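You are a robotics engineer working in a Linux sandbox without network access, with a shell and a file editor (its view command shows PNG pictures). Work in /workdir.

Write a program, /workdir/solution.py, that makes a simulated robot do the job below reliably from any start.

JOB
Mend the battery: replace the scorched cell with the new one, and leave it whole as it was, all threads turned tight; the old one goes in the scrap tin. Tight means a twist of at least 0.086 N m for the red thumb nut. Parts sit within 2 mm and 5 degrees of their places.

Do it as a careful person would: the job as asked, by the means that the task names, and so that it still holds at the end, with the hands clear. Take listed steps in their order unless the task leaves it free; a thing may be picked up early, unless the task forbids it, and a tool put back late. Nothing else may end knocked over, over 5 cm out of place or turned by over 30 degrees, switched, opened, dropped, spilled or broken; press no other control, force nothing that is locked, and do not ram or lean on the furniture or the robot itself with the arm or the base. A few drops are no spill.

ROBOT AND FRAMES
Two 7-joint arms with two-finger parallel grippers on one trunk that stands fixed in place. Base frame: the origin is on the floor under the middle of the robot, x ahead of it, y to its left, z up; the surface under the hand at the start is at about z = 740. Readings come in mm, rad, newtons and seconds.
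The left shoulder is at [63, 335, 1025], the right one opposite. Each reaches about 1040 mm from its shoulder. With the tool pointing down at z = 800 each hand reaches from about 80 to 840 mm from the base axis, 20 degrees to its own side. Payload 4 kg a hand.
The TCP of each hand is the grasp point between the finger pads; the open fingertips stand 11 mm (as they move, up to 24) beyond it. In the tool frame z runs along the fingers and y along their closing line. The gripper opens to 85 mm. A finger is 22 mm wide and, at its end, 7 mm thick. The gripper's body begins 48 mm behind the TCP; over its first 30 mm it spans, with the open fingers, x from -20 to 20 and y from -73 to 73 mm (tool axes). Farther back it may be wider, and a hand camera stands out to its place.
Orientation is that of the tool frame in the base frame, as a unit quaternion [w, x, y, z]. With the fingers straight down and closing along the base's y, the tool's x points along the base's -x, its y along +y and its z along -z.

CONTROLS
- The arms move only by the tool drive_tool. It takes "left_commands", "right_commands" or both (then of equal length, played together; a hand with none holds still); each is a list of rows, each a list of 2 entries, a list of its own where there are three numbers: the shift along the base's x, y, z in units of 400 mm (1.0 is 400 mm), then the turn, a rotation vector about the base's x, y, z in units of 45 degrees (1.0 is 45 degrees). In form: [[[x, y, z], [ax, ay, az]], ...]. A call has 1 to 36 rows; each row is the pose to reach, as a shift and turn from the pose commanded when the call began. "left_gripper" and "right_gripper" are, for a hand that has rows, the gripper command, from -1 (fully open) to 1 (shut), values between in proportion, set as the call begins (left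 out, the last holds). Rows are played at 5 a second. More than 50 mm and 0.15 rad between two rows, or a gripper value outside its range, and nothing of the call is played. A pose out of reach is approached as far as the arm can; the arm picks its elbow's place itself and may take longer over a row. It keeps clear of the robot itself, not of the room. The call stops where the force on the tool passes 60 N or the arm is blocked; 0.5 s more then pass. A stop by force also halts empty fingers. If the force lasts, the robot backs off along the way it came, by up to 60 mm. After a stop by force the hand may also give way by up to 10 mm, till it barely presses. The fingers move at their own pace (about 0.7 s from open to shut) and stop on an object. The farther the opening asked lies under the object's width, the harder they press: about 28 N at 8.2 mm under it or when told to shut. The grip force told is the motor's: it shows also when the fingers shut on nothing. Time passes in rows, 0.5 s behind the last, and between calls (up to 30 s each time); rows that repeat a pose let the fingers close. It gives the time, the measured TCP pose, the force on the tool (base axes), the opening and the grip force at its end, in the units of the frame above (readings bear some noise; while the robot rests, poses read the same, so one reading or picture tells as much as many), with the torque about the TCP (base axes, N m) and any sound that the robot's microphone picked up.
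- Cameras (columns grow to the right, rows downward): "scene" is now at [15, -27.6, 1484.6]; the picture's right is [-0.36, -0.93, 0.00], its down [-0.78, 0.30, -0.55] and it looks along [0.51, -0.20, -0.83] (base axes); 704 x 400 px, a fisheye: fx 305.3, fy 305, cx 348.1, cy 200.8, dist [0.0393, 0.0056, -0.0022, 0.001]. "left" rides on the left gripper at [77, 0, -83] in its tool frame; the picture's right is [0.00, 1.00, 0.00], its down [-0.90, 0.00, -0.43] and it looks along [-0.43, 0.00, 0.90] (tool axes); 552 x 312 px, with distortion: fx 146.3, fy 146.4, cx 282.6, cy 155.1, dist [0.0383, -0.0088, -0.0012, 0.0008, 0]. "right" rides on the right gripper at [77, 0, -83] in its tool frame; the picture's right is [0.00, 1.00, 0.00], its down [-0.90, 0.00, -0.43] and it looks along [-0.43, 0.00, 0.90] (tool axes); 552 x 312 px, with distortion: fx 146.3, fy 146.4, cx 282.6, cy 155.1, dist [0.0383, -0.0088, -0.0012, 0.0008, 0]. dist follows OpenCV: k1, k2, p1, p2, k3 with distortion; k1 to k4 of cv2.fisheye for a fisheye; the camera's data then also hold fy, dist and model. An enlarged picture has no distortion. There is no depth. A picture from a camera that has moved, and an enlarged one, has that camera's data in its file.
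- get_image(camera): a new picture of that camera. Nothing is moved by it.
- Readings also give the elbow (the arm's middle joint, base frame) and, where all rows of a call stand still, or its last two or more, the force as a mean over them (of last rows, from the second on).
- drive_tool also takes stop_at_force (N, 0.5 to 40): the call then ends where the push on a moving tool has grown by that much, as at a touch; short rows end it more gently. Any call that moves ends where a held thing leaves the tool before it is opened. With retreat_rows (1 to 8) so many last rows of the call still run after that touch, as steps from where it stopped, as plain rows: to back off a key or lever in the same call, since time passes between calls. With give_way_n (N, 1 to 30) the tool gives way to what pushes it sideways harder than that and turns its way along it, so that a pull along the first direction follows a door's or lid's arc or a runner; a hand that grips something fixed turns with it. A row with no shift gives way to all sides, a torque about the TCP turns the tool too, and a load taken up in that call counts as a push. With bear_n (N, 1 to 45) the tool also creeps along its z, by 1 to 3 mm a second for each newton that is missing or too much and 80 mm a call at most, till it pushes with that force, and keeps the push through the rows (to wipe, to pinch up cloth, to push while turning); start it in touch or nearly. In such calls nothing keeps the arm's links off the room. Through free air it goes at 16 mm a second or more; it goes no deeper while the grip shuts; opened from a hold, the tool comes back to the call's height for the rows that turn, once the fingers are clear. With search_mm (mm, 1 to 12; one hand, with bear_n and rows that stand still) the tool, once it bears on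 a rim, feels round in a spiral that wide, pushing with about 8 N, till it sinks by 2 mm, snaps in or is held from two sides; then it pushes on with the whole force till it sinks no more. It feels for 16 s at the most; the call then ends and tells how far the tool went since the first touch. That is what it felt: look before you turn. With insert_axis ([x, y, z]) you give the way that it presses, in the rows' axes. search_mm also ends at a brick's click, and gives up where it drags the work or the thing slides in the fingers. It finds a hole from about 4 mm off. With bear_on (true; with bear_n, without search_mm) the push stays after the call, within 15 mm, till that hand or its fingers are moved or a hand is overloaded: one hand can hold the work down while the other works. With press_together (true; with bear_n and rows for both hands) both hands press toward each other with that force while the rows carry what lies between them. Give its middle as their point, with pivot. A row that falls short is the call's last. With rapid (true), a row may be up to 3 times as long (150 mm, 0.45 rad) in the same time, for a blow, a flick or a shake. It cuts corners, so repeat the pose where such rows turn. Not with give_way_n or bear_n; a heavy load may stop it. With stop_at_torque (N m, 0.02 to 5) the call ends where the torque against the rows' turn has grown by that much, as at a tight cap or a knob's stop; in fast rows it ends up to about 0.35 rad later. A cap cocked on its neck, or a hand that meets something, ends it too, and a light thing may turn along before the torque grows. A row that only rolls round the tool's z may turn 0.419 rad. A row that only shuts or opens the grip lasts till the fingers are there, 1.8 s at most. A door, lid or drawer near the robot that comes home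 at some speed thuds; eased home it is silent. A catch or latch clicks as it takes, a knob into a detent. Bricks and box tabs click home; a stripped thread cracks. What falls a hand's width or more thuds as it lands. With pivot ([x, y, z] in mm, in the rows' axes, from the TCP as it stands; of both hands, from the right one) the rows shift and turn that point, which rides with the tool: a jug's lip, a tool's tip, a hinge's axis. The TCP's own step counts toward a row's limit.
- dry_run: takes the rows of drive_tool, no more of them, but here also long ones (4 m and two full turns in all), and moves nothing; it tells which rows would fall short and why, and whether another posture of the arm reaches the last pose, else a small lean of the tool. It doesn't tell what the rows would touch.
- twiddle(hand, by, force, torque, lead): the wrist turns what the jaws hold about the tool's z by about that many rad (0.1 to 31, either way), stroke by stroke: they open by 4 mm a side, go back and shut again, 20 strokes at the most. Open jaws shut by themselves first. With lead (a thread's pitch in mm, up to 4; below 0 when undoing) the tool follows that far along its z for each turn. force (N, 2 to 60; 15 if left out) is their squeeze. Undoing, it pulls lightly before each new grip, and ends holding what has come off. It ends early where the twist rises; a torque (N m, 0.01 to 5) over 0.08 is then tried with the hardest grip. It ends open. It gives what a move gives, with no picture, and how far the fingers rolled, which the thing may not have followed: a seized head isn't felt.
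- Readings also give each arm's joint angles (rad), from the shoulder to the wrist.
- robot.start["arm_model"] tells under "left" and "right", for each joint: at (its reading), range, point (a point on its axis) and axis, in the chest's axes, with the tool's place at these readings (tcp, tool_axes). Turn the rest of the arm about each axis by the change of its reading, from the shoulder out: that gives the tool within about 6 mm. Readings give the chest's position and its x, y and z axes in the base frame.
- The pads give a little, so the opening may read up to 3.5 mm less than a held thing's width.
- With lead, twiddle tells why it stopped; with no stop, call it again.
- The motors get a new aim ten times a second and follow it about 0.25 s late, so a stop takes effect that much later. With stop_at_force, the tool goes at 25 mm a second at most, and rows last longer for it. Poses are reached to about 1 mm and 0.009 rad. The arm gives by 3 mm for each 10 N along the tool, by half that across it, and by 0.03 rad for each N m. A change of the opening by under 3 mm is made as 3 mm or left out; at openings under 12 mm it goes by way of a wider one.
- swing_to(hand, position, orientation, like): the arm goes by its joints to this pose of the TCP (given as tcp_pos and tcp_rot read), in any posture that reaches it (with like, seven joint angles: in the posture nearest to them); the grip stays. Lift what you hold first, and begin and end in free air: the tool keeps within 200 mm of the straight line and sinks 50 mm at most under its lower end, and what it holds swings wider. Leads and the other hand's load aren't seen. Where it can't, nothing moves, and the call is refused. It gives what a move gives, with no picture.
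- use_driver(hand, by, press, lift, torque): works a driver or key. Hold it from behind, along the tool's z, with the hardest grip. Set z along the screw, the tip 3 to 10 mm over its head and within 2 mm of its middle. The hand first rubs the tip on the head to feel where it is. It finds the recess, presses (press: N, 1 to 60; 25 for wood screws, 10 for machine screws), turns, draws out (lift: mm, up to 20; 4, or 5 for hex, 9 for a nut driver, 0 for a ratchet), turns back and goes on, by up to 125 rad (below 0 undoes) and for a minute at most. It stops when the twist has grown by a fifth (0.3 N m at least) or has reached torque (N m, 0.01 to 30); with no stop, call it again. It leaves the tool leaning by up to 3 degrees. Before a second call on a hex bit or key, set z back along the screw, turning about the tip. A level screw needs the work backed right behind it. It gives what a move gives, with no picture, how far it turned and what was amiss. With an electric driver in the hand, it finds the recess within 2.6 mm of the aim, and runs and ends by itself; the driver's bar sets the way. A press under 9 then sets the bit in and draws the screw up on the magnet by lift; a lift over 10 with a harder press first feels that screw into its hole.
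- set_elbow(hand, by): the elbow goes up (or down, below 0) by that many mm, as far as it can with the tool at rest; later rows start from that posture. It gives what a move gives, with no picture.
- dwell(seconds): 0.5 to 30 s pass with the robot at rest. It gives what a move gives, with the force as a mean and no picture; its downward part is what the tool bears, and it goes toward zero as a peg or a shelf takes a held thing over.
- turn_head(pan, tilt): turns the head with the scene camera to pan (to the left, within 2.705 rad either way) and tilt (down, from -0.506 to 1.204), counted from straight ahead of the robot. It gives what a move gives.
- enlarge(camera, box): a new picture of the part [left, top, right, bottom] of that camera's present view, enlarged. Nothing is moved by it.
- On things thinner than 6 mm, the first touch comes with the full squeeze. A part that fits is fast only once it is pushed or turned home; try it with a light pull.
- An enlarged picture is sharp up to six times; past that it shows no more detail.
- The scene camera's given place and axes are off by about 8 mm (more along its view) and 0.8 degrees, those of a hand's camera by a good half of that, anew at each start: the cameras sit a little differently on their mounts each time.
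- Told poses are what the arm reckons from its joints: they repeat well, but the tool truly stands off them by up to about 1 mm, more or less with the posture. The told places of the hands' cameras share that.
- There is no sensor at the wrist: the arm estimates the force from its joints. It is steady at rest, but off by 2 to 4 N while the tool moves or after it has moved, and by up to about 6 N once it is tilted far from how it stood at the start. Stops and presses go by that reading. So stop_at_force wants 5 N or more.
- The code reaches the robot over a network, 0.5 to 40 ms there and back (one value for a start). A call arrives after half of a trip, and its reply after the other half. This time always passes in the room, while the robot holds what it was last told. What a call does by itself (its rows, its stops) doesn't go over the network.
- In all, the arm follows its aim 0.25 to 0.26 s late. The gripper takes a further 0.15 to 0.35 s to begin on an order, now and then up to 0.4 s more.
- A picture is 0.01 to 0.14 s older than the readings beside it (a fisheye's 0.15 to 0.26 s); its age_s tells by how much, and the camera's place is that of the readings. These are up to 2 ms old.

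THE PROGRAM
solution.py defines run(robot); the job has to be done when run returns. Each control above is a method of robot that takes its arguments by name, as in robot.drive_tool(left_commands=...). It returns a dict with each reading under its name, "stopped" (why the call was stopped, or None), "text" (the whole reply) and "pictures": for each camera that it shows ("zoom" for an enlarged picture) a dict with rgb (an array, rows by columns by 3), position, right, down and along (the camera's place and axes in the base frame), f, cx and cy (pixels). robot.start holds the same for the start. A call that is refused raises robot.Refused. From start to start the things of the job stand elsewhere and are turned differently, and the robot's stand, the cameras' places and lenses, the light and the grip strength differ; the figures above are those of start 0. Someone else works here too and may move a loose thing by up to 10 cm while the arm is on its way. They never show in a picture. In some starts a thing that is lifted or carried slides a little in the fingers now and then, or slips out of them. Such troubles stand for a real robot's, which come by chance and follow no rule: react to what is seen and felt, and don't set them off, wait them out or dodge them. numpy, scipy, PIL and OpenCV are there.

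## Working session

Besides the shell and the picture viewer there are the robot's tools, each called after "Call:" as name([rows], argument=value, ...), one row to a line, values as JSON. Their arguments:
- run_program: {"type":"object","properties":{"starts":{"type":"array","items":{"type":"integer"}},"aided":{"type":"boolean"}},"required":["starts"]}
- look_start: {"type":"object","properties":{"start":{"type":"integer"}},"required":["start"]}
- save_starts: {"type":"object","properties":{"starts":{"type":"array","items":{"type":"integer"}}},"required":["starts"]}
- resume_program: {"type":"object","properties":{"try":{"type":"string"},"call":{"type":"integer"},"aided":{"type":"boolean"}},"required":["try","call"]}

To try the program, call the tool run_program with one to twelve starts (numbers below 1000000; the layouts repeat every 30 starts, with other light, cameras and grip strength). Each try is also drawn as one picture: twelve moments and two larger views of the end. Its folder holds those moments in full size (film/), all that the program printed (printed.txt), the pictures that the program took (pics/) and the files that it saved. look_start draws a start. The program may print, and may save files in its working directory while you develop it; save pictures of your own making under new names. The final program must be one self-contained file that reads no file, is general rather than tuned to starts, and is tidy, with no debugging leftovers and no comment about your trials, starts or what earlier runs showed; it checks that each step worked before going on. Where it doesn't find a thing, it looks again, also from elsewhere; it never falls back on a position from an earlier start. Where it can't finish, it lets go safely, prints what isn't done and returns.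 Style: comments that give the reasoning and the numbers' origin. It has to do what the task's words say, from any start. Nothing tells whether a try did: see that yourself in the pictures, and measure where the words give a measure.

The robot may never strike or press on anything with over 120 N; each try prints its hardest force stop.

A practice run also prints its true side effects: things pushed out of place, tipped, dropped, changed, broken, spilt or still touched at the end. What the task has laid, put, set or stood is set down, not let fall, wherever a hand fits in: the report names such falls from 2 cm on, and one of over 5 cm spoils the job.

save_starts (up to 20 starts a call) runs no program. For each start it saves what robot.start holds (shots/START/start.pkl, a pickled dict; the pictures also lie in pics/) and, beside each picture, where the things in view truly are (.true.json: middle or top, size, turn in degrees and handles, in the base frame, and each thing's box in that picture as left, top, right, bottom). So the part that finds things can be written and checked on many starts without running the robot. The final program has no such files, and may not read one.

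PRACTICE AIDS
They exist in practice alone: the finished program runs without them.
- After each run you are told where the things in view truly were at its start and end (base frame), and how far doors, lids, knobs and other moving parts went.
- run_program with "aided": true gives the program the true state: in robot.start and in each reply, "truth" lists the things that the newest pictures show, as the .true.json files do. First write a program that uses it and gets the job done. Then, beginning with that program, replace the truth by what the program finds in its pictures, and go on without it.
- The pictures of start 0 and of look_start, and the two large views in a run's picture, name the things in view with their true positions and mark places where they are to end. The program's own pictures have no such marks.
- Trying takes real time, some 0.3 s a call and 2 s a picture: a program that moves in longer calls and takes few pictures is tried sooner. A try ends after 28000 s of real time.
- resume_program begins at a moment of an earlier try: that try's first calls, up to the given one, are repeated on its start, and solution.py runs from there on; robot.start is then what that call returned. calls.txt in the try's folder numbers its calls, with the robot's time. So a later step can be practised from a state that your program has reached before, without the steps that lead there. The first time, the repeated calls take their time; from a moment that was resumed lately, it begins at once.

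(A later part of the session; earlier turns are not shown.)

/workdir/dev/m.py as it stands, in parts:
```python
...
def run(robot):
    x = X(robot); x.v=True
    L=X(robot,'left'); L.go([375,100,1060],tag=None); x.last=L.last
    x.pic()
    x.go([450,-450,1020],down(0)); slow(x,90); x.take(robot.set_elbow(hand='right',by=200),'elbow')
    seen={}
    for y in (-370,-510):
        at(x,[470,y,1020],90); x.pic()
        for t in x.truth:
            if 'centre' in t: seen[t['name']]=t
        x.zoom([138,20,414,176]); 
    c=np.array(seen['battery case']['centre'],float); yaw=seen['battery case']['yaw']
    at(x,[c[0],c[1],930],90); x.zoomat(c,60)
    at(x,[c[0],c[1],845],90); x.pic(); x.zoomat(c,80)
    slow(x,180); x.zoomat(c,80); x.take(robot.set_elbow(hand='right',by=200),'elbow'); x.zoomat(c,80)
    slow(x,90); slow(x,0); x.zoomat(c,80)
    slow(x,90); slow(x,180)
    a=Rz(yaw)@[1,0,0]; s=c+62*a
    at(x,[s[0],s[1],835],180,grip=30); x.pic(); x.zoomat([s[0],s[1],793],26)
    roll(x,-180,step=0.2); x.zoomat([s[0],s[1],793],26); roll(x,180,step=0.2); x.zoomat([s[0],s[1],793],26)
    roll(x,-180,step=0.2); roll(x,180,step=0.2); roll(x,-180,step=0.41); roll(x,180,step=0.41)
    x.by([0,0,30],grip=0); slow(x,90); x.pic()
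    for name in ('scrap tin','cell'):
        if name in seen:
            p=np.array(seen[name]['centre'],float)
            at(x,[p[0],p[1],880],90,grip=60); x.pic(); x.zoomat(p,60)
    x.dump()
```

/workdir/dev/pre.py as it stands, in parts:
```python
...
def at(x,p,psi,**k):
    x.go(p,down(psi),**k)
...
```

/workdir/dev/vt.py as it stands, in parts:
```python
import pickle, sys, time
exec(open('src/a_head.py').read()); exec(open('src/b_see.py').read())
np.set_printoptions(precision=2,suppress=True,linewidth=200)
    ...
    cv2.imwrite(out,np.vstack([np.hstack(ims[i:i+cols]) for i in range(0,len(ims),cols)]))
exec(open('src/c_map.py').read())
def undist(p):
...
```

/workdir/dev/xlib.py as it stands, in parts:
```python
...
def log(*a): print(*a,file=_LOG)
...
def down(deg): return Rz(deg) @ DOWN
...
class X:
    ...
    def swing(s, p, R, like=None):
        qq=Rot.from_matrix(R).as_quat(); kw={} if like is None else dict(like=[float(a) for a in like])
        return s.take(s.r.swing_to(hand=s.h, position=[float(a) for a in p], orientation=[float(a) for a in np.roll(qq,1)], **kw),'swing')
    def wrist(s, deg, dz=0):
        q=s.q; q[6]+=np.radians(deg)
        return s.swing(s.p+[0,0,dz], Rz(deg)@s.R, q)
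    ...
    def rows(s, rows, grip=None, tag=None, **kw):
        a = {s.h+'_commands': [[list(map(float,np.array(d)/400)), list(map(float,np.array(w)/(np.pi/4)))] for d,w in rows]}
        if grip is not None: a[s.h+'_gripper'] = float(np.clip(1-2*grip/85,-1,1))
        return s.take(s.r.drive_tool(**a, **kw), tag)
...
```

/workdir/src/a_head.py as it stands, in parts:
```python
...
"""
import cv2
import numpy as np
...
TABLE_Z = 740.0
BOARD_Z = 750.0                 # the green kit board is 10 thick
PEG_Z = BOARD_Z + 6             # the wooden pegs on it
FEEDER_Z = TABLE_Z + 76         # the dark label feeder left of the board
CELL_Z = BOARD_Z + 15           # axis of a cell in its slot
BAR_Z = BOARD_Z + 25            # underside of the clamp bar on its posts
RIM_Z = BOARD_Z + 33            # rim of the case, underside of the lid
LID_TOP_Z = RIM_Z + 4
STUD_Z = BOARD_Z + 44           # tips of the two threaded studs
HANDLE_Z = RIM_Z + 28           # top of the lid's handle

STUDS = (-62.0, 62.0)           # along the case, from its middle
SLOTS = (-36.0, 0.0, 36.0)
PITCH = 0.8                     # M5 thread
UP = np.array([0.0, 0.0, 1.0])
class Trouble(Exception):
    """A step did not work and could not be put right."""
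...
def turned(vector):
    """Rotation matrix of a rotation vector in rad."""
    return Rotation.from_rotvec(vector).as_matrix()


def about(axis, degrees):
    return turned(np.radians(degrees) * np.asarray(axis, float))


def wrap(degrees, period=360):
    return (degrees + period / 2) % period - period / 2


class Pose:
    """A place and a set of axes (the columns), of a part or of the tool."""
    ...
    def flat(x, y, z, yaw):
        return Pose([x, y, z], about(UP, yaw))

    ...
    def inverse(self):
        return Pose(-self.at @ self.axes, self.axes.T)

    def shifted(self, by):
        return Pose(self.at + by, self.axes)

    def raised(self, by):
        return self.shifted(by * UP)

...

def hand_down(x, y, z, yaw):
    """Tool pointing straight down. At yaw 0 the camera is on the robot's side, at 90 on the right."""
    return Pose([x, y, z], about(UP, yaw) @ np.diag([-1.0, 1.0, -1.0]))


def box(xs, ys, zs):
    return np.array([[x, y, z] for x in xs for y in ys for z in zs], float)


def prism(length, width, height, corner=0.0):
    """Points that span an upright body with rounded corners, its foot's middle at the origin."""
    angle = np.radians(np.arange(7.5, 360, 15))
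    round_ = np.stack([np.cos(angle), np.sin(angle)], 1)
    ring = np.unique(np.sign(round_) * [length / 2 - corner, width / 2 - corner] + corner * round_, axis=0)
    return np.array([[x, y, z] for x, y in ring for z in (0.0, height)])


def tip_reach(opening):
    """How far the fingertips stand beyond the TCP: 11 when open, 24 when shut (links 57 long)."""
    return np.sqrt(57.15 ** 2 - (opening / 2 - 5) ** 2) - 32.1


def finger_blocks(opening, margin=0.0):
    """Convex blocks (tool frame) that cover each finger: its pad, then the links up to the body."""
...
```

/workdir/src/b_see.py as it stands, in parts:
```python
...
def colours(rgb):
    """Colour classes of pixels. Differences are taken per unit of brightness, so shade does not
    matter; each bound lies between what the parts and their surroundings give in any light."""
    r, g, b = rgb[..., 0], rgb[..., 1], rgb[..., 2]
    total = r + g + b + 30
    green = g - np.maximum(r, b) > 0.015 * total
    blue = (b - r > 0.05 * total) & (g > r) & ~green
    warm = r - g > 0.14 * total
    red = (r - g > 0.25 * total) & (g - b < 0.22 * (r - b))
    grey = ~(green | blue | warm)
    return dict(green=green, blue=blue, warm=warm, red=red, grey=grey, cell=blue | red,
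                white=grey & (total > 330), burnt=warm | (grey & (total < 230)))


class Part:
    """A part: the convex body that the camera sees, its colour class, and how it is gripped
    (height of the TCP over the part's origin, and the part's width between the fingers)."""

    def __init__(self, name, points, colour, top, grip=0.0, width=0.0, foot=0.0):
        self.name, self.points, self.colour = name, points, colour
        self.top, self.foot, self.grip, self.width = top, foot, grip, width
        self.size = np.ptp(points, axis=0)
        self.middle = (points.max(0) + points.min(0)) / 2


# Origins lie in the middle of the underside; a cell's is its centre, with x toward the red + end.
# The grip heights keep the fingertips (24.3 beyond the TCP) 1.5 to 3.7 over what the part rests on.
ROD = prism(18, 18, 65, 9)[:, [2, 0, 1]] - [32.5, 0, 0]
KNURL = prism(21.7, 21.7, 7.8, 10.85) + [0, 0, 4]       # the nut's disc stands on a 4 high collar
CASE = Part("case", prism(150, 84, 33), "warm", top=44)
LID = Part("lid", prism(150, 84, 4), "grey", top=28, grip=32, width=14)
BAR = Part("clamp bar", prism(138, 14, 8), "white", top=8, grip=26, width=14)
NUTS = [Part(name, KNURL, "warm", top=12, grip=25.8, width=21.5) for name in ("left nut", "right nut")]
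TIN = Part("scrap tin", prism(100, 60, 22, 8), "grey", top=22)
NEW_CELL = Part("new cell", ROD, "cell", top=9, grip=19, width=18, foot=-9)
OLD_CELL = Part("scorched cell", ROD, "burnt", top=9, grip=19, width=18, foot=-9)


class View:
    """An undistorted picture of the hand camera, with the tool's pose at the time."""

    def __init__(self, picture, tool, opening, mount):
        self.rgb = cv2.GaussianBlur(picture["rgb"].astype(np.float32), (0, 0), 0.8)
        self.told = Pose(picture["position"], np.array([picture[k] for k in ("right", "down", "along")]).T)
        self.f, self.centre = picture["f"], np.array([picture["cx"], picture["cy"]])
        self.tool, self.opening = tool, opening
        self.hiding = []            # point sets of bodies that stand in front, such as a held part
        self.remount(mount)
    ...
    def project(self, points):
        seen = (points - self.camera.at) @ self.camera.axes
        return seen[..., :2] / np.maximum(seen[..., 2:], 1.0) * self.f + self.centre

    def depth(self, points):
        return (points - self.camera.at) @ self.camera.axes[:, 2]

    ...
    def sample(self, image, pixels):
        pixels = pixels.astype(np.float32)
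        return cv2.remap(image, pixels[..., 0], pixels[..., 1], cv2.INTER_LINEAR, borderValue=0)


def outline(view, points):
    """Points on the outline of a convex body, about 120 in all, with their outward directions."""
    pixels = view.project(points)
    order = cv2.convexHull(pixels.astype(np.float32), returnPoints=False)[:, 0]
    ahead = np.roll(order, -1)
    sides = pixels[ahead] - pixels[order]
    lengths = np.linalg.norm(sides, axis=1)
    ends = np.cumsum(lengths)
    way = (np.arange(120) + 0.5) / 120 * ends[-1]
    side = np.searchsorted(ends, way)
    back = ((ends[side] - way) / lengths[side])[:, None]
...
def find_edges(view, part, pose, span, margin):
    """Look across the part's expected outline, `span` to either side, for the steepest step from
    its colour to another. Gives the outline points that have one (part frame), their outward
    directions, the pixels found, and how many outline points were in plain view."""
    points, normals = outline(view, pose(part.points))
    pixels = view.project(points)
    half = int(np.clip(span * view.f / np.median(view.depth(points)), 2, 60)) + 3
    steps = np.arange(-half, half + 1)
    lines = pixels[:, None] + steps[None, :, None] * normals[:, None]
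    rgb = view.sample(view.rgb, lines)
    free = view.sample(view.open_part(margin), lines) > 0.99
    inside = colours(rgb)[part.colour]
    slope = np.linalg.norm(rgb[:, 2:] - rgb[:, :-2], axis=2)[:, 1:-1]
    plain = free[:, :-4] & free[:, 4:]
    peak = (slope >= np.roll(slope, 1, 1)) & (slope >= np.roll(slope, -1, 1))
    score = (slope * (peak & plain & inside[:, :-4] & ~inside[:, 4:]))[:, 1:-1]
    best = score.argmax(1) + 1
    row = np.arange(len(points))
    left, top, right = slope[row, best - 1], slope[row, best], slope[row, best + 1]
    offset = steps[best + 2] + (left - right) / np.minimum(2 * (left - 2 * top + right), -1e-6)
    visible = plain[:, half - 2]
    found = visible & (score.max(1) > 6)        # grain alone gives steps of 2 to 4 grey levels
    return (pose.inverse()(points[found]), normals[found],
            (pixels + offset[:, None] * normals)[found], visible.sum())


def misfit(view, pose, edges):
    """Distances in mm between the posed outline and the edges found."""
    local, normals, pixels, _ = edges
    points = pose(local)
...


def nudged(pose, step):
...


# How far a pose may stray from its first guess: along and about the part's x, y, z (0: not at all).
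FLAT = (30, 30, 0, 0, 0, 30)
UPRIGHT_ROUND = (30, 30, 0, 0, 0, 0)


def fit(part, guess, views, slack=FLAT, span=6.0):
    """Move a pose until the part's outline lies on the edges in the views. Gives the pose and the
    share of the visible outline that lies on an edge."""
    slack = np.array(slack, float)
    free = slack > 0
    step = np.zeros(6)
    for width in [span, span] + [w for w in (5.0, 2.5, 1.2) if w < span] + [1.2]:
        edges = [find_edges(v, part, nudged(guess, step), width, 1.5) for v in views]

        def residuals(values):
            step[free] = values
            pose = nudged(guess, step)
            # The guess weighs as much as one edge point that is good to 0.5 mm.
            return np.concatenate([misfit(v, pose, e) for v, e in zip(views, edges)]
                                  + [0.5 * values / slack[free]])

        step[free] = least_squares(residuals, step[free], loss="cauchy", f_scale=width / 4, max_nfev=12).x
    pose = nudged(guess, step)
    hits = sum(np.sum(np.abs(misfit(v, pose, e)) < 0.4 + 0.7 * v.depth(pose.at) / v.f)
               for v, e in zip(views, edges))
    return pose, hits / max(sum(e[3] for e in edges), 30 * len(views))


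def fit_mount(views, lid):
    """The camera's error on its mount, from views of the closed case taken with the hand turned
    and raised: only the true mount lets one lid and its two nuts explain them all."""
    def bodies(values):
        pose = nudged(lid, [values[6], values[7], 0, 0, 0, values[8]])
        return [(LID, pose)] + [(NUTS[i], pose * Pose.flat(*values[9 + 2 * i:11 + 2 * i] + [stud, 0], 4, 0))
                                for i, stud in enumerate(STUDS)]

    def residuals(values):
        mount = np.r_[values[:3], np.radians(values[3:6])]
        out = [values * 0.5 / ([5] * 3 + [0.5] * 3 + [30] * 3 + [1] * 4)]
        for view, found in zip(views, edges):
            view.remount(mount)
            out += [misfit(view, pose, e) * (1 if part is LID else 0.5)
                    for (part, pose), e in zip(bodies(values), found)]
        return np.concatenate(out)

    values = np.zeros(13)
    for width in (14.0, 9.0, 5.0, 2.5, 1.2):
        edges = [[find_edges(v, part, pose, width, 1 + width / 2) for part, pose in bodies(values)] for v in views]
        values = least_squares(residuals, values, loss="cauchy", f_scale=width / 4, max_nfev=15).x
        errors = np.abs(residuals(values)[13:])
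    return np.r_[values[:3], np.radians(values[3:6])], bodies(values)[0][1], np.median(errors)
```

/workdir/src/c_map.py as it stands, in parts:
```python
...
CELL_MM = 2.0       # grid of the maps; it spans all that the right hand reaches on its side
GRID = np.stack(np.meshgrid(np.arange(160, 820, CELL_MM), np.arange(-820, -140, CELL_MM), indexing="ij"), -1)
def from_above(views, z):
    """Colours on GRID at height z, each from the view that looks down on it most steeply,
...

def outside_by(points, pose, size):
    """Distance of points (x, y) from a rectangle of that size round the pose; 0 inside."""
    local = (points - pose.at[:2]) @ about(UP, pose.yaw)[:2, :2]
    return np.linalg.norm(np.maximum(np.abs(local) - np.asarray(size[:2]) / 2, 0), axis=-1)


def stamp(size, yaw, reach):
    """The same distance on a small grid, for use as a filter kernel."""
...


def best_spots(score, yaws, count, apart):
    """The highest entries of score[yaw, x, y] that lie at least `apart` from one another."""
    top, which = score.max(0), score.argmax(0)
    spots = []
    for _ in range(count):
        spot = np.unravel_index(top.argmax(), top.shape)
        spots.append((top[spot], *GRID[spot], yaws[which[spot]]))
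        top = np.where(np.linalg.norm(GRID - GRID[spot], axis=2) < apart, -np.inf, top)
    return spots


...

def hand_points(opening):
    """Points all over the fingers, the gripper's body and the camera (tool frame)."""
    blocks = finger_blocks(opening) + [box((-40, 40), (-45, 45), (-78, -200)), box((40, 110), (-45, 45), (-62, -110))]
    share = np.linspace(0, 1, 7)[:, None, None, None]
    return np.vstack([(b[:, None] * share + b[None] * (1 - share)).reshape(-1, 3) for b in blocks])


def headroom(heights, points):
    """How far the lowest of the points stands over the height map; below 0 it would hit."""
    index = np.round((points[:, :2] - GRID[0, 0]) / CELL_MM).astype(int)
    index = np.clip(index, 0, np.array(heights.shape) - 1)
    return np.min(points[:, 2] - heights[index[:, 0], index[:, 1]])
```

View /workdir/v/a.png

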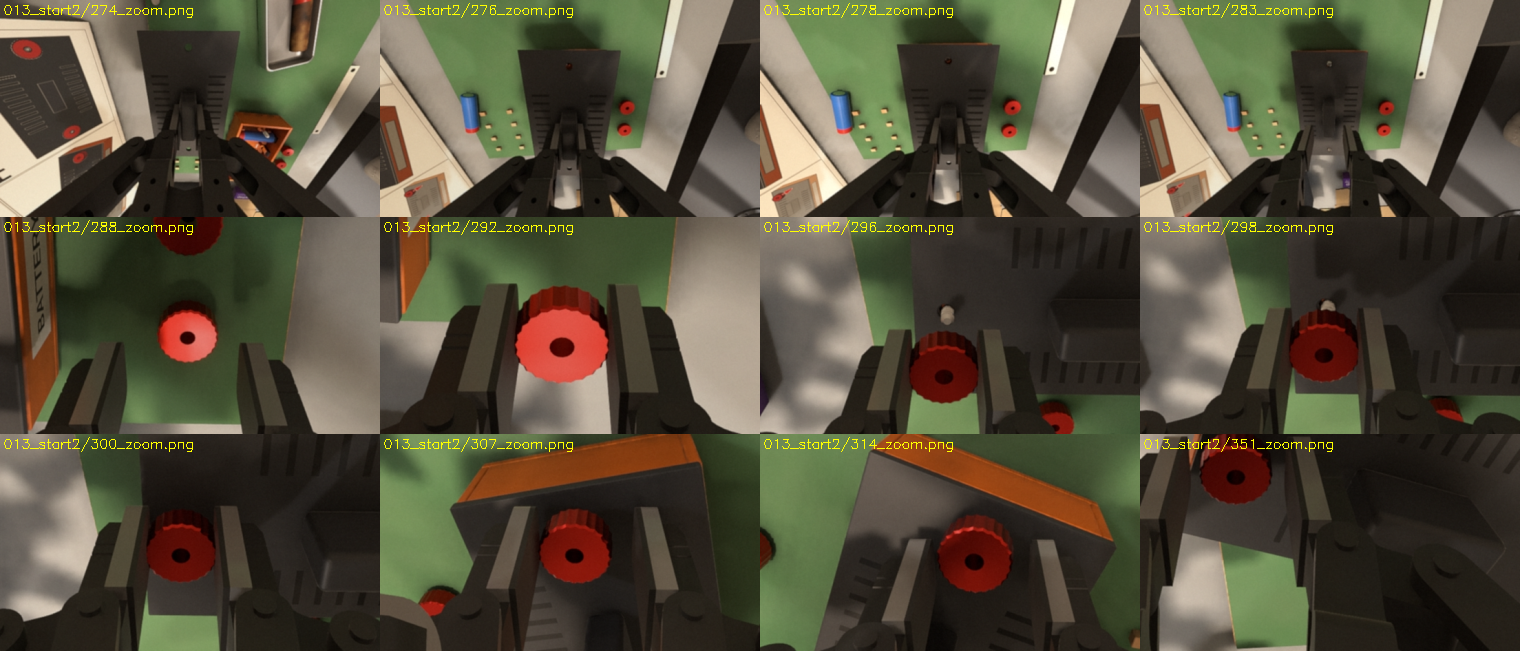

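```bash
cd /workdir; sed -n '/^def run/,$p' runs/016_start2/solution.py; cut -c1-420 runs/016_start2/log.txt | grep -i "twid" | tail -8; python3 -c "
import json;print({k:v for k,v in json.load(open('runs/013_start2/pics/296_zoom.json')).items()})"
```

```text
def run(robot):
    x = X(robot); x.v=False
    x.pic(); short(x)
    roll(x,-20); x.grip(30,1)
    for i in range(3):
        centre(x,0); x.grip(12,1); roll(x,180,dz=0.4); x.grip(30,1)
    centre(x,174); short(x)
    for by,tq in ((3.1,.15),(3.1,.15),(3.1,.15),(3.1,.15),(3.1,.15),(1,.2),(1,.25),(1,.35)):
        r=x.take(robot.twiddle(hand='right',by=by,lead=0.8,torque=tq),'twiddle %s'%tq); x.pic(); short(x)
        centre(x,174)
    x.grip(0,1)
    for F in (10,20,30):
        rows=[(np.zeros(3),np.array([0,0,-0.1*(i+1)])) for i in range(4)]
        x.rows(rows+rows[-1:]*2,None,'bear%d'%F,bear_n=F); x.pic(); short(x)
[twiddle 0.15] t=588.9 p=[417.6, -333.4, 813.3] yaw=-3.4 z=[-0.35 -0.1 ] F=[0.4, -1.3, 1.6] T=[0.07, -0.01, 0.02] w=32.4 gf=0.1 j7=-2.257  ['fingers rolled: 3.107', 'strokes: 2']
[twiddle 0.15] t=607.4 p=[416.3, -332.9, 813.2] yaw=144.1 z=[0.18 0.18] F=[0.3, 1.1, 1.3] T=[-0.3, 0.04, -0.05] w=32.4 gf=0.1 j7=-0.909 the twist at the wrist rose to the torque asked for ['fingers rolled: 0.733', 'strokes: 2']
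[twiddle 0.15] t=620.6 p=[415.7, -332.2, 812.7] yaw=170.9 z=[ 0.11 -0.01] F=[1.6, -0.5, 1.4] T=[0.19, 0.22, -0.03] w=32.4 gf=0.0 j7=-0.555 the twist at the wrist rose to the torque asked for ['fingers rolled: 0.035', 'strokes: 2']
[twiddle 0.15] t=633.8 p=[415.4, -332.0, 812.9] yaw=168.7 z=[ 0. -0.] F=[-0.1, -0.3, 2.0] T=[0.17, -0.03, 0.02] w=32.4 gf=0.0 j7=-0.574 the twist at the wrist rose to the torque asked for ['fingers rolled: 0.035', 'strokes: 2']
[twiddle 0.15] t=646.6 p=[415.3, -332.2, 812.9] yaw=167.3 z=[ 0. -0.] F=[-0.4, 0.5, 0.2] T=[-0.1, 0.0, -0.09] w=33.6 gf=0.0 j7=-0.581 the twist at the wrist rose to the torque asked for ['fingers rolled: 0.052', 'strokes: 2']
[twiddle 0.2] t=660.1 p=[415.1, -331.7, 812.8] yaw=159.7 z=[ 0. -0.] F=[-1.8, -0.6, 1.8] T=[-0.05, -0.08, -0.01] w=33.6 gf=0.1 j7=-0.668 the twist at the wrist rose to the torque asked for ['fingers rolled: 0.192', 'strokes: 2']
[twiddle 0.25] t=670.1 p=[414.5, -332.0, 813.7] yaw=116.2 z=[0.16 0.04] F=[-0.9, 0.0, 0.9] T=[-0.16, -0.17, -0.1] w=33.6 gf=0.1 j7=-1.007  ['fingers rolled: 0.995', 'strokes: 1']
[twiddle 0.35] t=679.5 p=[415.4, -332.8, 812.7] yaw=116.4 z=[-0.23  0.28] F=[-1.8, -0.1, 2.2] T=[-0.24, -0.37, 0.14] w=33.2 gf=0.0 j7=-1.171  ['fingers rolled: 0.995', 'strokes: 1']
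{'position': [501.1, -354.1, 926.1], 'right': [-0.1099, -0.9939, -0.0144], 'down': [-0.8989, 0.0932, 0.4282], 'along': [-0.4242, 0.06, -0.9036], 'f': 577.5, 'cx': 278.4, 'cy': 90.8, 'age_s': 0.044}
```

```bash
cd /workdir; python3 - <<'E'
import re
s=open('src/b_see.py').read()
s=s.replace('''    return dict(green=green, blue=blue, warm=warm, red=red, grey=grey, cell=blue | red,
                white=grey & (total > 330), burnt=warm | (grey & (total < 230)))
''','''    return dict(green=green, blue=blue, warm=warm, red=red, grey=grey, cell=blue | red,
                white=grey & (total > 330), burnt=warm | (grey & (total < 230)))
''')
a=s.index('class Part:'); b=s.index('class View:')
s=s[:a]+'''class Part:
    """A part: the convex body that the camera sees, its colour class, and whether it is lighter
    (shade 1) or darker (-1) than other things of that class. `grip` is the height of the TCP over
    its origin, `width` its width between the fingers, `room` the rectangles it needs to be parked."""

    def __init__(self, name, points, colour, shade=0, top=0.0, foot=0.0, grip=0.0, width=0.0, room=()):
        self.name, self.points, self.colour, self.shade = name, points, colour, shade
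        self.top, self.foot, self.grip, self.width, self.room = top, foot, grip, width, room
        self.size = np.ptp(points, axis=0)
        self.middle = (points.max(0) + points.min(0)) / 2

    def hand(self, pose):
        """The tool's pose for the usual grip: x along the part's x, fingers closing along its y."""
        return pose * Pose([0, 0, self.grip], np.diag([1.0, -1.0, -1.0]))


# Origins lie in the middle of the underside; a cell's is its centre, with x toward the red + end.
# The grip heights keep the fingertips (24.3 beyond the TCP) 1.5 to 3.7 over what the part rests on.
ROD = prism(18, 18, 65, 9)[:, [2, 0, 1]] - [32.5, 0, 0]
KNURL = prism(21.7, 21.7, 7.8, 10.85) + [0, 0, 4]       # the nut's disc stands on a 4 high collar
BOARD = Part("board", prism(300, 360, 0), "green")
CASE = Part("case", prism(150, 84, 33), "warm", top=44)
STUD = Part("stud", prism(5, 5, -3, 2.5), "grey", shade=1)      # its last 3 mm; origin at the tip
TIN = Part("scrap tin", prism(100, 60, 22, 8), "grey", top=22)
LID = Part("lid", prism(150, 84, 4), "grey", shade=-1, top=28, grip=32, width=14, room=[(150, 84)])
BAR = Part("clamp bar", prism(138, 14, 8), "white", shade=1, top=8, grip=26, width=14, room=[(138, 14), (24, 42)])
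NUTS = [Part(name, KNURL, "warm", top=12, grip=25.8, width=21.5, room=[(30, 48)])
        for name in ("left nut", "right nut")]
NEW_CELL, OLD_CELL = CELLS = [Part(name, ROD, colour, top=9, foot=-9, grip=19, width=18.3, room=[(95, 42)])
                              for name, colour in (("new cell", "cell"), ("scorched cell", "burnt"))]


'''+s[b:]
s=s.replace('''    inside = colours(rgb)[part.colour]
''','''    inside = colours(rgb)[part.colour]
    light = np.log(rgb.sum(2) + 30)
    leaves = inside[:, :-4] & (~inside[:, 4:] | (part.shade * (light[:, :-4] - light[:, 4:]) > 0.3))
''').replace("(peak & plain & inside[:, :-4] & ~inside[:, 4:])","(peak & plain & leaves)")
s=s.replace('''        return cv2.remap(image, pixels[..., 0], pixels[..., 1], cv2.INTER_LINEAR, borderValue=0)
''','''        return cv2.remap(image, pixels[..., 0], pixels[..., 1], cv2.INTER_LINEAR, borderValue=0)

    def along_top(self, cell, start, end):
        """Colours on a strip along the top of a cell, between two places on its axis."""
        strip = box(np.linspace(start, end, 12), (-4, -2, 0, 2, 4), (8,))
        return self.sample(self.rgb, self.project(cell(strip))[None])[0]

    def red_end_first(self, cell):
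        """The cell's pose, turned so that x points to its red cap, the last 10 of the + end."""
        back, front = (self.along_top(cell, end - 3, end + 3) for end in (-27.5, 27.5))
        redness = [np.median((rgb[:, 0] - rgb[:, 1]) / (rgb.sum(1) + 30)) for rgb in (back, front)]
        return cell if redness[1] > redness[0] else cell * HALF_TURN
''')
a=s.index('# How far a pose may stray'); b=s.index('def fit_mount')
s=s[:a]+'''# How far a pose may stray from its first guess: along and about the part's x, y, z (0: not at all).
FLAT = (30, 30, 0, 0, 0, 30)
ROUND = (30, 30, 0, 0, 0, 0)
LYING = (30, 30, 10, 0, 10, 30)
GRIPPED = (10, 1, 2, 0, 4, 1)       # flat pads leave it free to slide and swing between them


def agreement(part, pose, views):
    """The share of the part's visible outline that lies on an edge in the views."""
    edges = [find_edges(v, part, pose, 1.2, 1.5) for v in views]
    hits = sum(np.sum(np.abs(misfit(v, pose, e)) < 0.4 + 0.7 * v.depth(pose.at) / v.f)
               for v, e in zip(views, edges))
    return hits / max(sum(e[3] for e in edges), 30 * len(views))


def fit(part, guess, views, slack, span):
    """Move a pose until the part's outline lies on the edges in the views, looking for them first
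    within `span` and then ever closer. Gives the pose and its agreement."""
    slack = np.array(slack, float)
    free = slack > 0
    step = np.zeros(6)
    for width in [span, span] + [w for w in (5.0, 2.5, 1.2) if w < span] + [1.2]:
        edges = [find_edges(v, part, nudged(guess, step), width, 1.5) for v in views]

        def residuals(values):
            step[free] = values
            pose = nudged(guess, step)
            # The guess weighs as much as one edge point that is good to 0.5 mm.
            return np.concatenate([misfit(v, pose, e) for v, e in zip(views, edges)]
                                  + [0.5 * values / slack[free]])

        step[free] = least_squares(residuals, step[free], loss="cauchy", f_scale=width / 4, max_nfev=12).x
    pose = nudged(guess, step)
    return pose, agreement(part, pose, views)


'''+s[b:]
open('src/b_see.py','w').write(s)

s=open('src/a_head.py').read()
s=s.replace('''def hand_down(''','''HALF_TURN = Pose.flat(0, 0, 0, 180)


def apart(one, other):
    """Distance between two poses, seen from above."""
    return np.linalg.norm((one.at - other.at)[:2])


def hand_down(''')
s=s.replace('''HANDLE_Z = RIM_Z + 28           # top of the lid's handle
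''','''SAFE_Z = FEEDER_Z + 40          # TCP height at which fingers and any held part pass over everything
''')
open('src/a_head.py','w').write(s)

s=open('src/c_map.py').read()
a=s.index('def best_spots'); 
s=s[:a]+'''def hand_points(opening):
    """Points all over the fingers, the gripper's body and what is mounted on it (tool frame)."""
    blocks = finger_blocks(opening) + [box((-45, 45), (-45, 45), (-78, -200)),      # body
                                       box((-75, 104), (-22, 22), (-62, -115)),     # camera and its opposite
                                       box((0, 90), (-47, 47), (-130, -200))]       # wrist housing
    share = np.linspace(0, 1, 9)[:, None, None, None]
    return np.vstack([(b[:, None] * share + b[None] * (1 - share)).reshape(-1, 3) for b in blocks])


def headroom(heights, tool, opening):
    """How far the hand's lowest point stands over the height map; below 0 it would hit."""
    points = tool(hand_points(opening))
    index = np.round((points[:, :2] - GRID[0, 0]) / CELL_MM).astype(int)
    index = np.clip(index, 0, np.array(heights.shape) - 1)
    return np.min(points[:, 2] - heights[index[:, 0], index[:, 1]])


class Bench:
    """What a survey shows: the green board, its bare patches, and where a part may be."""

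    def __init__(self, views):
        self.views = views
        rgb, seen = from_above(views, BOARD_Z)
        green = colours(rgb)["green"] & seen
        _, labels, stats, _ = cv2.connectedComponentsWithStats(green.astype(np.uint8))
        green = np.isin(labels, 1 + np.flatnonzero(stats[1:, cv2.CC_STAT_AREA] > 600))
        if green.sum() * CELL_MM ** 2 < 0.3 * np.prod(BOARD.size[:2]):
            raise Trouble("the green board is not in view")
        (x, y), _, yaw = cv2.minAreaRect(GRID[green].astype(np.float32))
        self.board, _ = fit(BOARD, Pose.flat(x, y, BOARD_Z, wrap(yaw, 90)), views, FLAT, 12)
        self.beyond = outside_by(GRID, self.board, BOARD.size)
        # A peg is only three pixels wide and leaves them greenish, so bare means plainly green.
        self.bare = np.zeros_like(green)
        for view in views:
            hue = greenness(from_above([view], BOARD_Z)[0])
            self.bare |= hue > 0.45 * np.median(greenness(rgb)[green])
        # The feeder begins at the dark face left of the board.
        rgb, seen = from_above(views, TABLE_Z)
        light = rgb.sum(2)
        table = np.median(light[seen & (self.beyond > 4) & (self.beyond < 30)])
        dark = seen & (self.past(GRID, 1, 1) > 6) & (light < 0.42 * table) & (GRID[..., 0] > x - 20)
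        dark = cv2.morphologyEx(dark.astype(np.uint8), cv2.MORPH_OPEN, np.ones((9, 9)))
        self.feeder = np.maximum.accumulate(cv2.dilate(dark, np.ones((9, 3))), axis=1) > 0

    def past(self, points, axis, side):
        """How far points lie past one edge of the board: (0, 1) is the far one, (1, 1) the left."""
        return side * (points[..., :2] - self.board.at[:2]) @ self.board.axes[:2, axis] - BOARD.size[axis] / 2

    def ground(self, pose):
        return BOARD_Z if outside_by(pose.at[:2], self.board, BOARD.size) == 0 else TABLE_Z

    def heights(self, things, lying=None):
        """Height map with the known things on it. The wall is at least 40 right of the board. The
        leaflet leans back by 36 degrees from a foot at least 40 behind the board, and behind any
        part that is there (`lying`: its points)."""
        foot = 40 if lying is None else max(40, self.past(lying, 0, 1).max() + 4)
        heights = TABLE_Z + np.maximum(self.past(GRID, 0, 1) - foot, 0) / np.tan(np.radians(36))
        heights[self.beyond < 1] = BOARD_Z
        heights[self.feeder] = np.maximum(heights[self.feeder], FEEDER_Z)
        heights[GRID[..., 1] < self.board(BOARD.points)[:, 1].min() - 40] = 2000
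        for part, pose in things.items():
            under = outside_by(GRID, pose, part.size) < 2
            heights[under] = np.maximum(heights[under], pose.at[2] + part.top)
        return heights

    def search(self, part, z, taken):
        """Likely poses of a part whose origin is at height z, best first: its outline is to be
        filled with its colour and a band round it free of it."""
        rgb, seen = from_above(self.views, z + part.middle[2])
        classes = colours(rgb)
        match = classes["red" if part in NUTS else part.colour].astype(float)
        if part in (LID, TIN, BAR):     # as grey as the table, so only the board tells anything
            match = np.where(classes["green"], 0.0, np.where(self.beyond > 0, 0.5, match if part is BAR else 1.0))
        match = np.where(seen, match, 0.3).astype(np.float32)
        yaws = [0] if part in NUTS else np.arange(-180, 0, 5)
        scores = []
        for yaw in yaws:
            away = stamp(part.size - 4, yaw, np.hypot(*part.size[:2]) / 2 + 14)
            body, band = away == 0, (away > 4) & (away < 12)
            scores.append(cv2.filter2D(match, -1, body / body.sum() - band / band.sum()))
        score, which = np.max(scores, 0), np.argmax(scores, 0)
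        score[self.beyond > 110] = 0
        for other, pose in taken.items():
            score[outside_by(GRID, pose, other.size) < 4] = 0
        poses = []
        while score.max() > 0.25 and len(poses) < 3:
            spot = np.unravel_index(score.argmax(), score.shape)
            poses.append(Pose.flat(*GRID[spot], z, yaws[which[spot]]))
            score[outside_by(GRID, poses[-1], part.size) < 8] = 0
        return poses

    def free_spots(self, part, things, near):
        """For each way round, the best bare place on the board for a part, with its score: how
        clear it is of the rest (up to 12), less a little for the way from `near`."""
        blurred = outside_by(GRID, self.board, BOARD.size - 12) > 0     # the edge is no obstacle
        room = CELL_MM * cv2.distanceTransform((self.bare | blurred).astype(np.uint8), cv2.DIST_L2, 5)
        inside = -np.max([self.past(GRID, axis, side) for axis in (0, 1) for side in (-1, 1)], 0)
        room = np.minimum(room, inside + (12 if part is LID else 0))    # the lid may overhang a little
        for other, pose in things.items():
            # The case creeps while its nuts are turned, and the fingers need room beside a cell.
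            room = np.minimum(room, outside_by(GRID, pose, other.size) - {CASE: 12, NEW_CELL: 16}.get(other, 4))
        room = np.minimum(room, 12).astype(np.float32)
        spots = []
        for yaw in near.yaw + np.arange(-90, 90, 15):
            body = np.any([stamp(size, yaw, 88) == 0 for size in part.room], 0)
            score = cv2.erode(room, body.astype(np.uint8)) - 0.02 * np.linalg.norm(GRID - near.at[:2], axis=2)
            spot = np.unravel_index(score.argmax(), score.shape)
            spots += [(score[spot], Pose.flat(*GRID[spot], BOARD_Z - part.foot, yaw + flip)) for flip in (0, 180)]
        return spots
'''
s=s.replace('''def outside_by(''','''def greenness(rgb):
    return (rgb[..., 1] - np.maximum(rgb[..., 0], rgb[..., 2])) / (rgb.sum(-1) + 30)


def outside_by(''')
open('src/c_map.py','w').write(s)
E
cat > src/d_arm.py <<'E'

# ---------------------------------------------------------------- moving and looking

def bearing(pose):
    """Heading of a place from the right shoulder."""
    return np.degrees(np.arctan2(pose.at[1] + 335, pose.at[0] - 60))


def wind(tool):
    """How far the right wrist is wound from the middle of its range (about 175 either way)."""
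    return wrap(tool.yaw - bearing(tool) - 154)


def wound(pose, z, degrees):
    """The tool straight down over a place, with the wrist wound that far."""
    return hand_down(*pose.at[:2], z, bearing(pose) + 154 + degrees)


class Arm:
    """One arm: its latest readings, and moves to poses in the base frame."""

    def __init__(self, robot, side):
        self.robot, self.side = robot, side
        self.holds = None           # width of what is carried
        self.note(robot.start)

    def note(self, reply):
        def reading(name):
            return reply[self.side + "_" + name]

        self.pose = Pose(reading("tcp_pos"), Rotation.from_quat(np.roll(reading("tcp_rot"), -1)).as_matrix())
        self.opening, self.joints, self.elbow = reading("grip_width"), reading("joint angles"), reading("elbow")
        self.stopped = reply.get("stopped") or ""
        if self.holds and self.opening < self.holds - 5:
            self.holds = None
            raise Trouble("it slipped out of the fingers")

    def call(self, control, **arguments):
        self.note(getattr(self.robot, control)(hand=self.side, **arguments))

    def play(self, rows, opening=None, **options):
        """Rows of (shift, rotation vector in rad). The last is repeated, for the arm to settle."""
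        options[self.side + "_commands"] = [[(shift / 400).tolist(), (turn / (np.pi / 4)).tolist()]
                                            for shift, turn in rows + rows[-1:]]
        if opening is not None:
            options[self.side + "_gripper"] = float(np.clip(1 - 2 * opening / 85, -1, 1))
        self.note(self.robot.drive_tool(**options))

    def fingers(self, opening):
        self.holds = None
        self.play([(np.zeros(3), np.zeros(3))], opening)

    def roll(self, degrees, rise=0.0):
        """Turn about the vertical. Faster than 0.2 rad a row, the arm would swing its elbow."""
        shares = np.linspace(0, 1, int(abs(np.radians(degrees)) / 0.2) + 2)[1:]
        self.play([(share * rise * UP, share * np.radians(degrees) * UP) for share in shares])

    def turn_to(self, goal):
        """The turn about the vertical that leads to a pose; the right wrist goes the way it can."""
        if self.side == "left":
            return wrap(goal.yaw - self.pose.yaw)
        joint = np.degrees(self.joints[6])
        now = joint + wrap(wind(self.pose) - joint)
        return wind(goal) - now + bearing(goal) - bearing(self.pose)

    def way(self, goal, stride=35.0):
        """Poses on the straight way to a goal, at most `stride` and 0.14 rad apart."""
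        shift, turn = goal.at - self.pose.at, self.turn_to(goal)
        lean = Rotation.from_matrix(about(UP, -turn) @ goal.axes @ self.pose.axes.T).as_rotvec()
        count = int(max(np.linalg.norm(shift) / stride, (abs(np.radians(turn)) + np.linalg.norm(lean)) / 0.14)) + 1
        return [Pose(self.pose.at + share * shift, about(UP, share * turn) @ turned(share * lean) @ self.pose.axes)
                for share in np.linspace(0, 1, count + 1)[1:]]

    def move(self, goal, opening=None, stride=35.0, **options):
        """Go straight to a pose, in calls of 21 rows, which keeps each call's turn under a half."""
        start, poses = self.pose, self.way(goal, stride)
        while poses:
            batch, poses = poses[:21], poses[21:]
            self.play([(pose.at - start.at, Rotation.from_matrix(pose.axes @ start.axes.T).as_rotvec())
                       for pose in batch], opening, **options)
            start = batch[-1]
            if self.stopped:
                return

    def go(self, goal, opening=None):
        """A move through free air, which has to arrive."""
        for _ in range(2):
            self.move(goal, opening)
            if np.linalg.norm(goal.at - self.pose.at) < 5 and abs(wrap(goal.yaw - self.pose.yaw)) < 5:
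                return
            if self.stopped:
                break
        raise Trouble(f"the {self.side} hand did not arrive: {self.stopped or 'out of reach'}")

    def feel(self, goal, stride=2.0, guard=9.0):
        """A slow move that ends at a touch; True if nothing was in the way. The force is only
        estimated, so a stop counts when the next try gets no farther."""
        for _ in range(6):
            before = self.pose.at
            self.move(goal, stride=stride, stop_at_force=guard)
            if not self.stopped:
                return True
            if np.linalg.norm(self.pose.at - before) < 1:
                break
        return False


class Eye:
    """The right hand's camera."""

    def __init__(self, robot, arm):
        self.robot, self.arm = robot, arm
        self.mount = np.zeros(6)
        self.lens = View(robot.get_image(camera="right")["pictures"]["right"], arm.pose, arm.opening, self.mount)
        self.in_tool = arm.pose.inverse() * self.lens.told

    def look(self, points=None, margin=0.0):
        """An enlarged picture of some points and a margin round them, or of all there is to see."""
        size = np.array(self.lens.rgb.shape[1::-1])
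        low, high = np.zeros(2), size
        if points is not None:
            self.lens.camera = self.arm.pose * self.in_tool
            pixels = self.lens.project(points)
            pad = 6 + margin * self.lens.f / np.median(self.lens.depth(points))
            low = np.clip(pixels.min(0) - pad, 0, size - 52)        # 52 rows are enlarged six times
            high = np.clip(pixels.max(0) + pad, low + 52, size)
        picture = self.robot.enlarge(camera="right", box=[int(edge) for edge in (*low, *high)])["pictures"]["zoom"]
        return View(picture, self.arm.pose, self.arm.opening, self.mount)
E
cat > src/e_job.py <<'E'

# ---------------------------------------------------------------- handling parts

LEFT_REST = hand_down(375, 100, 1060, 0)        # clear of the right hand's camera and elbow


class Hands:
    """Finding, picking up and putting down the parts, and what is known of where they are."""

    def __init__(self, robot):
        self.right, self.left = Arm(robot, "right"), Arm(robot, "left")
        self.eye = Eye(robot, self.right)
        self.bench = None
        self.things = {}                    # poses of the case and of all that lies about
        self.fitted = {LID, BAR, OLD_CELL, *NUTS}       # what is in its place in the battery
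        self.astray = set()                 # parts that have fallen somewhere
        self.held = self.grasp = None       # the part in the right hand, and its pose in the tool frame
        self.surveys = 0

    # ------------------------------------------------ getting about

    def rise(self):
        if self.right.pose.at[2] < SAFE_Z - 3:
            self.right.go(self.right.pose.raised(SAFE_Z - self.right.pose.at[2]))

    def travel(self, goal, opening=None):
        """To a pose at the safe height or above; by the board's middle if the wall is in the way."""
        arm = self.right
        goal = goal.raised(max(SAFE_Z - goal.at[2], 0))
        self.rise()
        if self.bench:
            heights = self.bench.heights({})
            if min(headroom(heights, pose, 40) for pose in arm.way(goal)) < 0:
                for axes in (arm.pose.axes, goal.axes):
                    arm.go(Pose([*self.bench.board.at[:2], goal.at[2]], axes))
        arm.go(goal, opening)
        self.mind_elbow()

    def mind_elbow(self):
        """Rolling the wrist tips the elbow sideways, where the wall is; at its highest it is over the arm."""
        across = about(UP, -bearing(self.right.pose)) @ np.subtract(self.right.elbow, [60, -335, 0])
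        if abs(across[1]) > 130:
            self.right.call("set_elbow", by=200)

    def clear_hand(self, tool, opening, things):
        """A pose of the tool turned about the vertical by as little as keeps the hand off everything."""
        heights = self.bench.heights(things)
        poses = [Pose(tool.at, about(UP, turn) @ tool.axes) for turn in sorted(range(-180, 180, 15), key=abs)]
        poses = [pose for pose in poses if abs(wind(pose)) < 150]
        return max(poses, key=lambda pose: min(headroom(heights, pose, opening), 0))

    def others(self, *parts):
        return {part: pose for part, pose in self.things.items() if part not in parts}

    # ------------------------------------------------ finding things

    def look(self, points=None, margin=0.0):
        view = self.eye.look(points, margin)
        if self.held:
            grown = (self.held.points - self.held.middle) * (1 + 6 / self.held.size) + self.held.middle
            view.hiding = [(self.right.pose * self.grasp)(grown)]
        return view

    def survey(self):
        """Two pictures of the whole bench, each time from slightly other places. With a part in the
        hand they are taken low, and from the sides, since the part hides what is under it."""
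        x, y = self.bench.board.at[:2] if self.bench else (470, -450)
        x += (0, -40, 40)[self.surveys % 3]
        self.surveys += 1
        views = []
        for shift in (150, 60, -40) if self.held else (100, -40):
            self.travel(hand_down(x, y + shift, 900 if self.held else 1020, 90), None if self.held else 85)
            views.append(self.look())
        self.bench = Bench(views)

    def viewpoint(self, part, pose):
        """From where a part is looked at: from over it, but from beside it when the lid is carried."""
        tool = part.hand(pose) if not self.held else Pose(pose.at, self.right.pose.axes)
        if self.held is LID:
            tool = LID.hand(pose).shifted(-110 * pose.axes[:, 1])
        return self.clear_hand(hand_down(*tool.at[:2], SAFE_Z, tool.yaw), 40, {})

    def inspect(self, part, guess):
        """A part's pose from close by, or None if it is not near the guess."""
        for _ in range(3):
            tool = self.viewpoint(part, guess)
            self.travel(tool, None if self.held else 85 if part in (LID, CASE) else 40)
            views = [self.look(guess(part.points), 15)]
            pose, quality = fit(part, guess, views, ROUND if part in NUTS else FLAT, 12)
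            if part in CELLS and quality > 0.15:
                # A cell may lie on pegs or off the board: a second picture from its side gives its height.
                inward = np.sign((self.bench.board.at - pose.at) @ pose.axes[:, 1]) * pose.axes[:, 1]
                self.travel(tool.shifted(70 * inward * [1, 1, 0]))
                views.append(self.look(pose(part.points), 20))
                pose, quality = fit(part, pose, views, LYING, 8)
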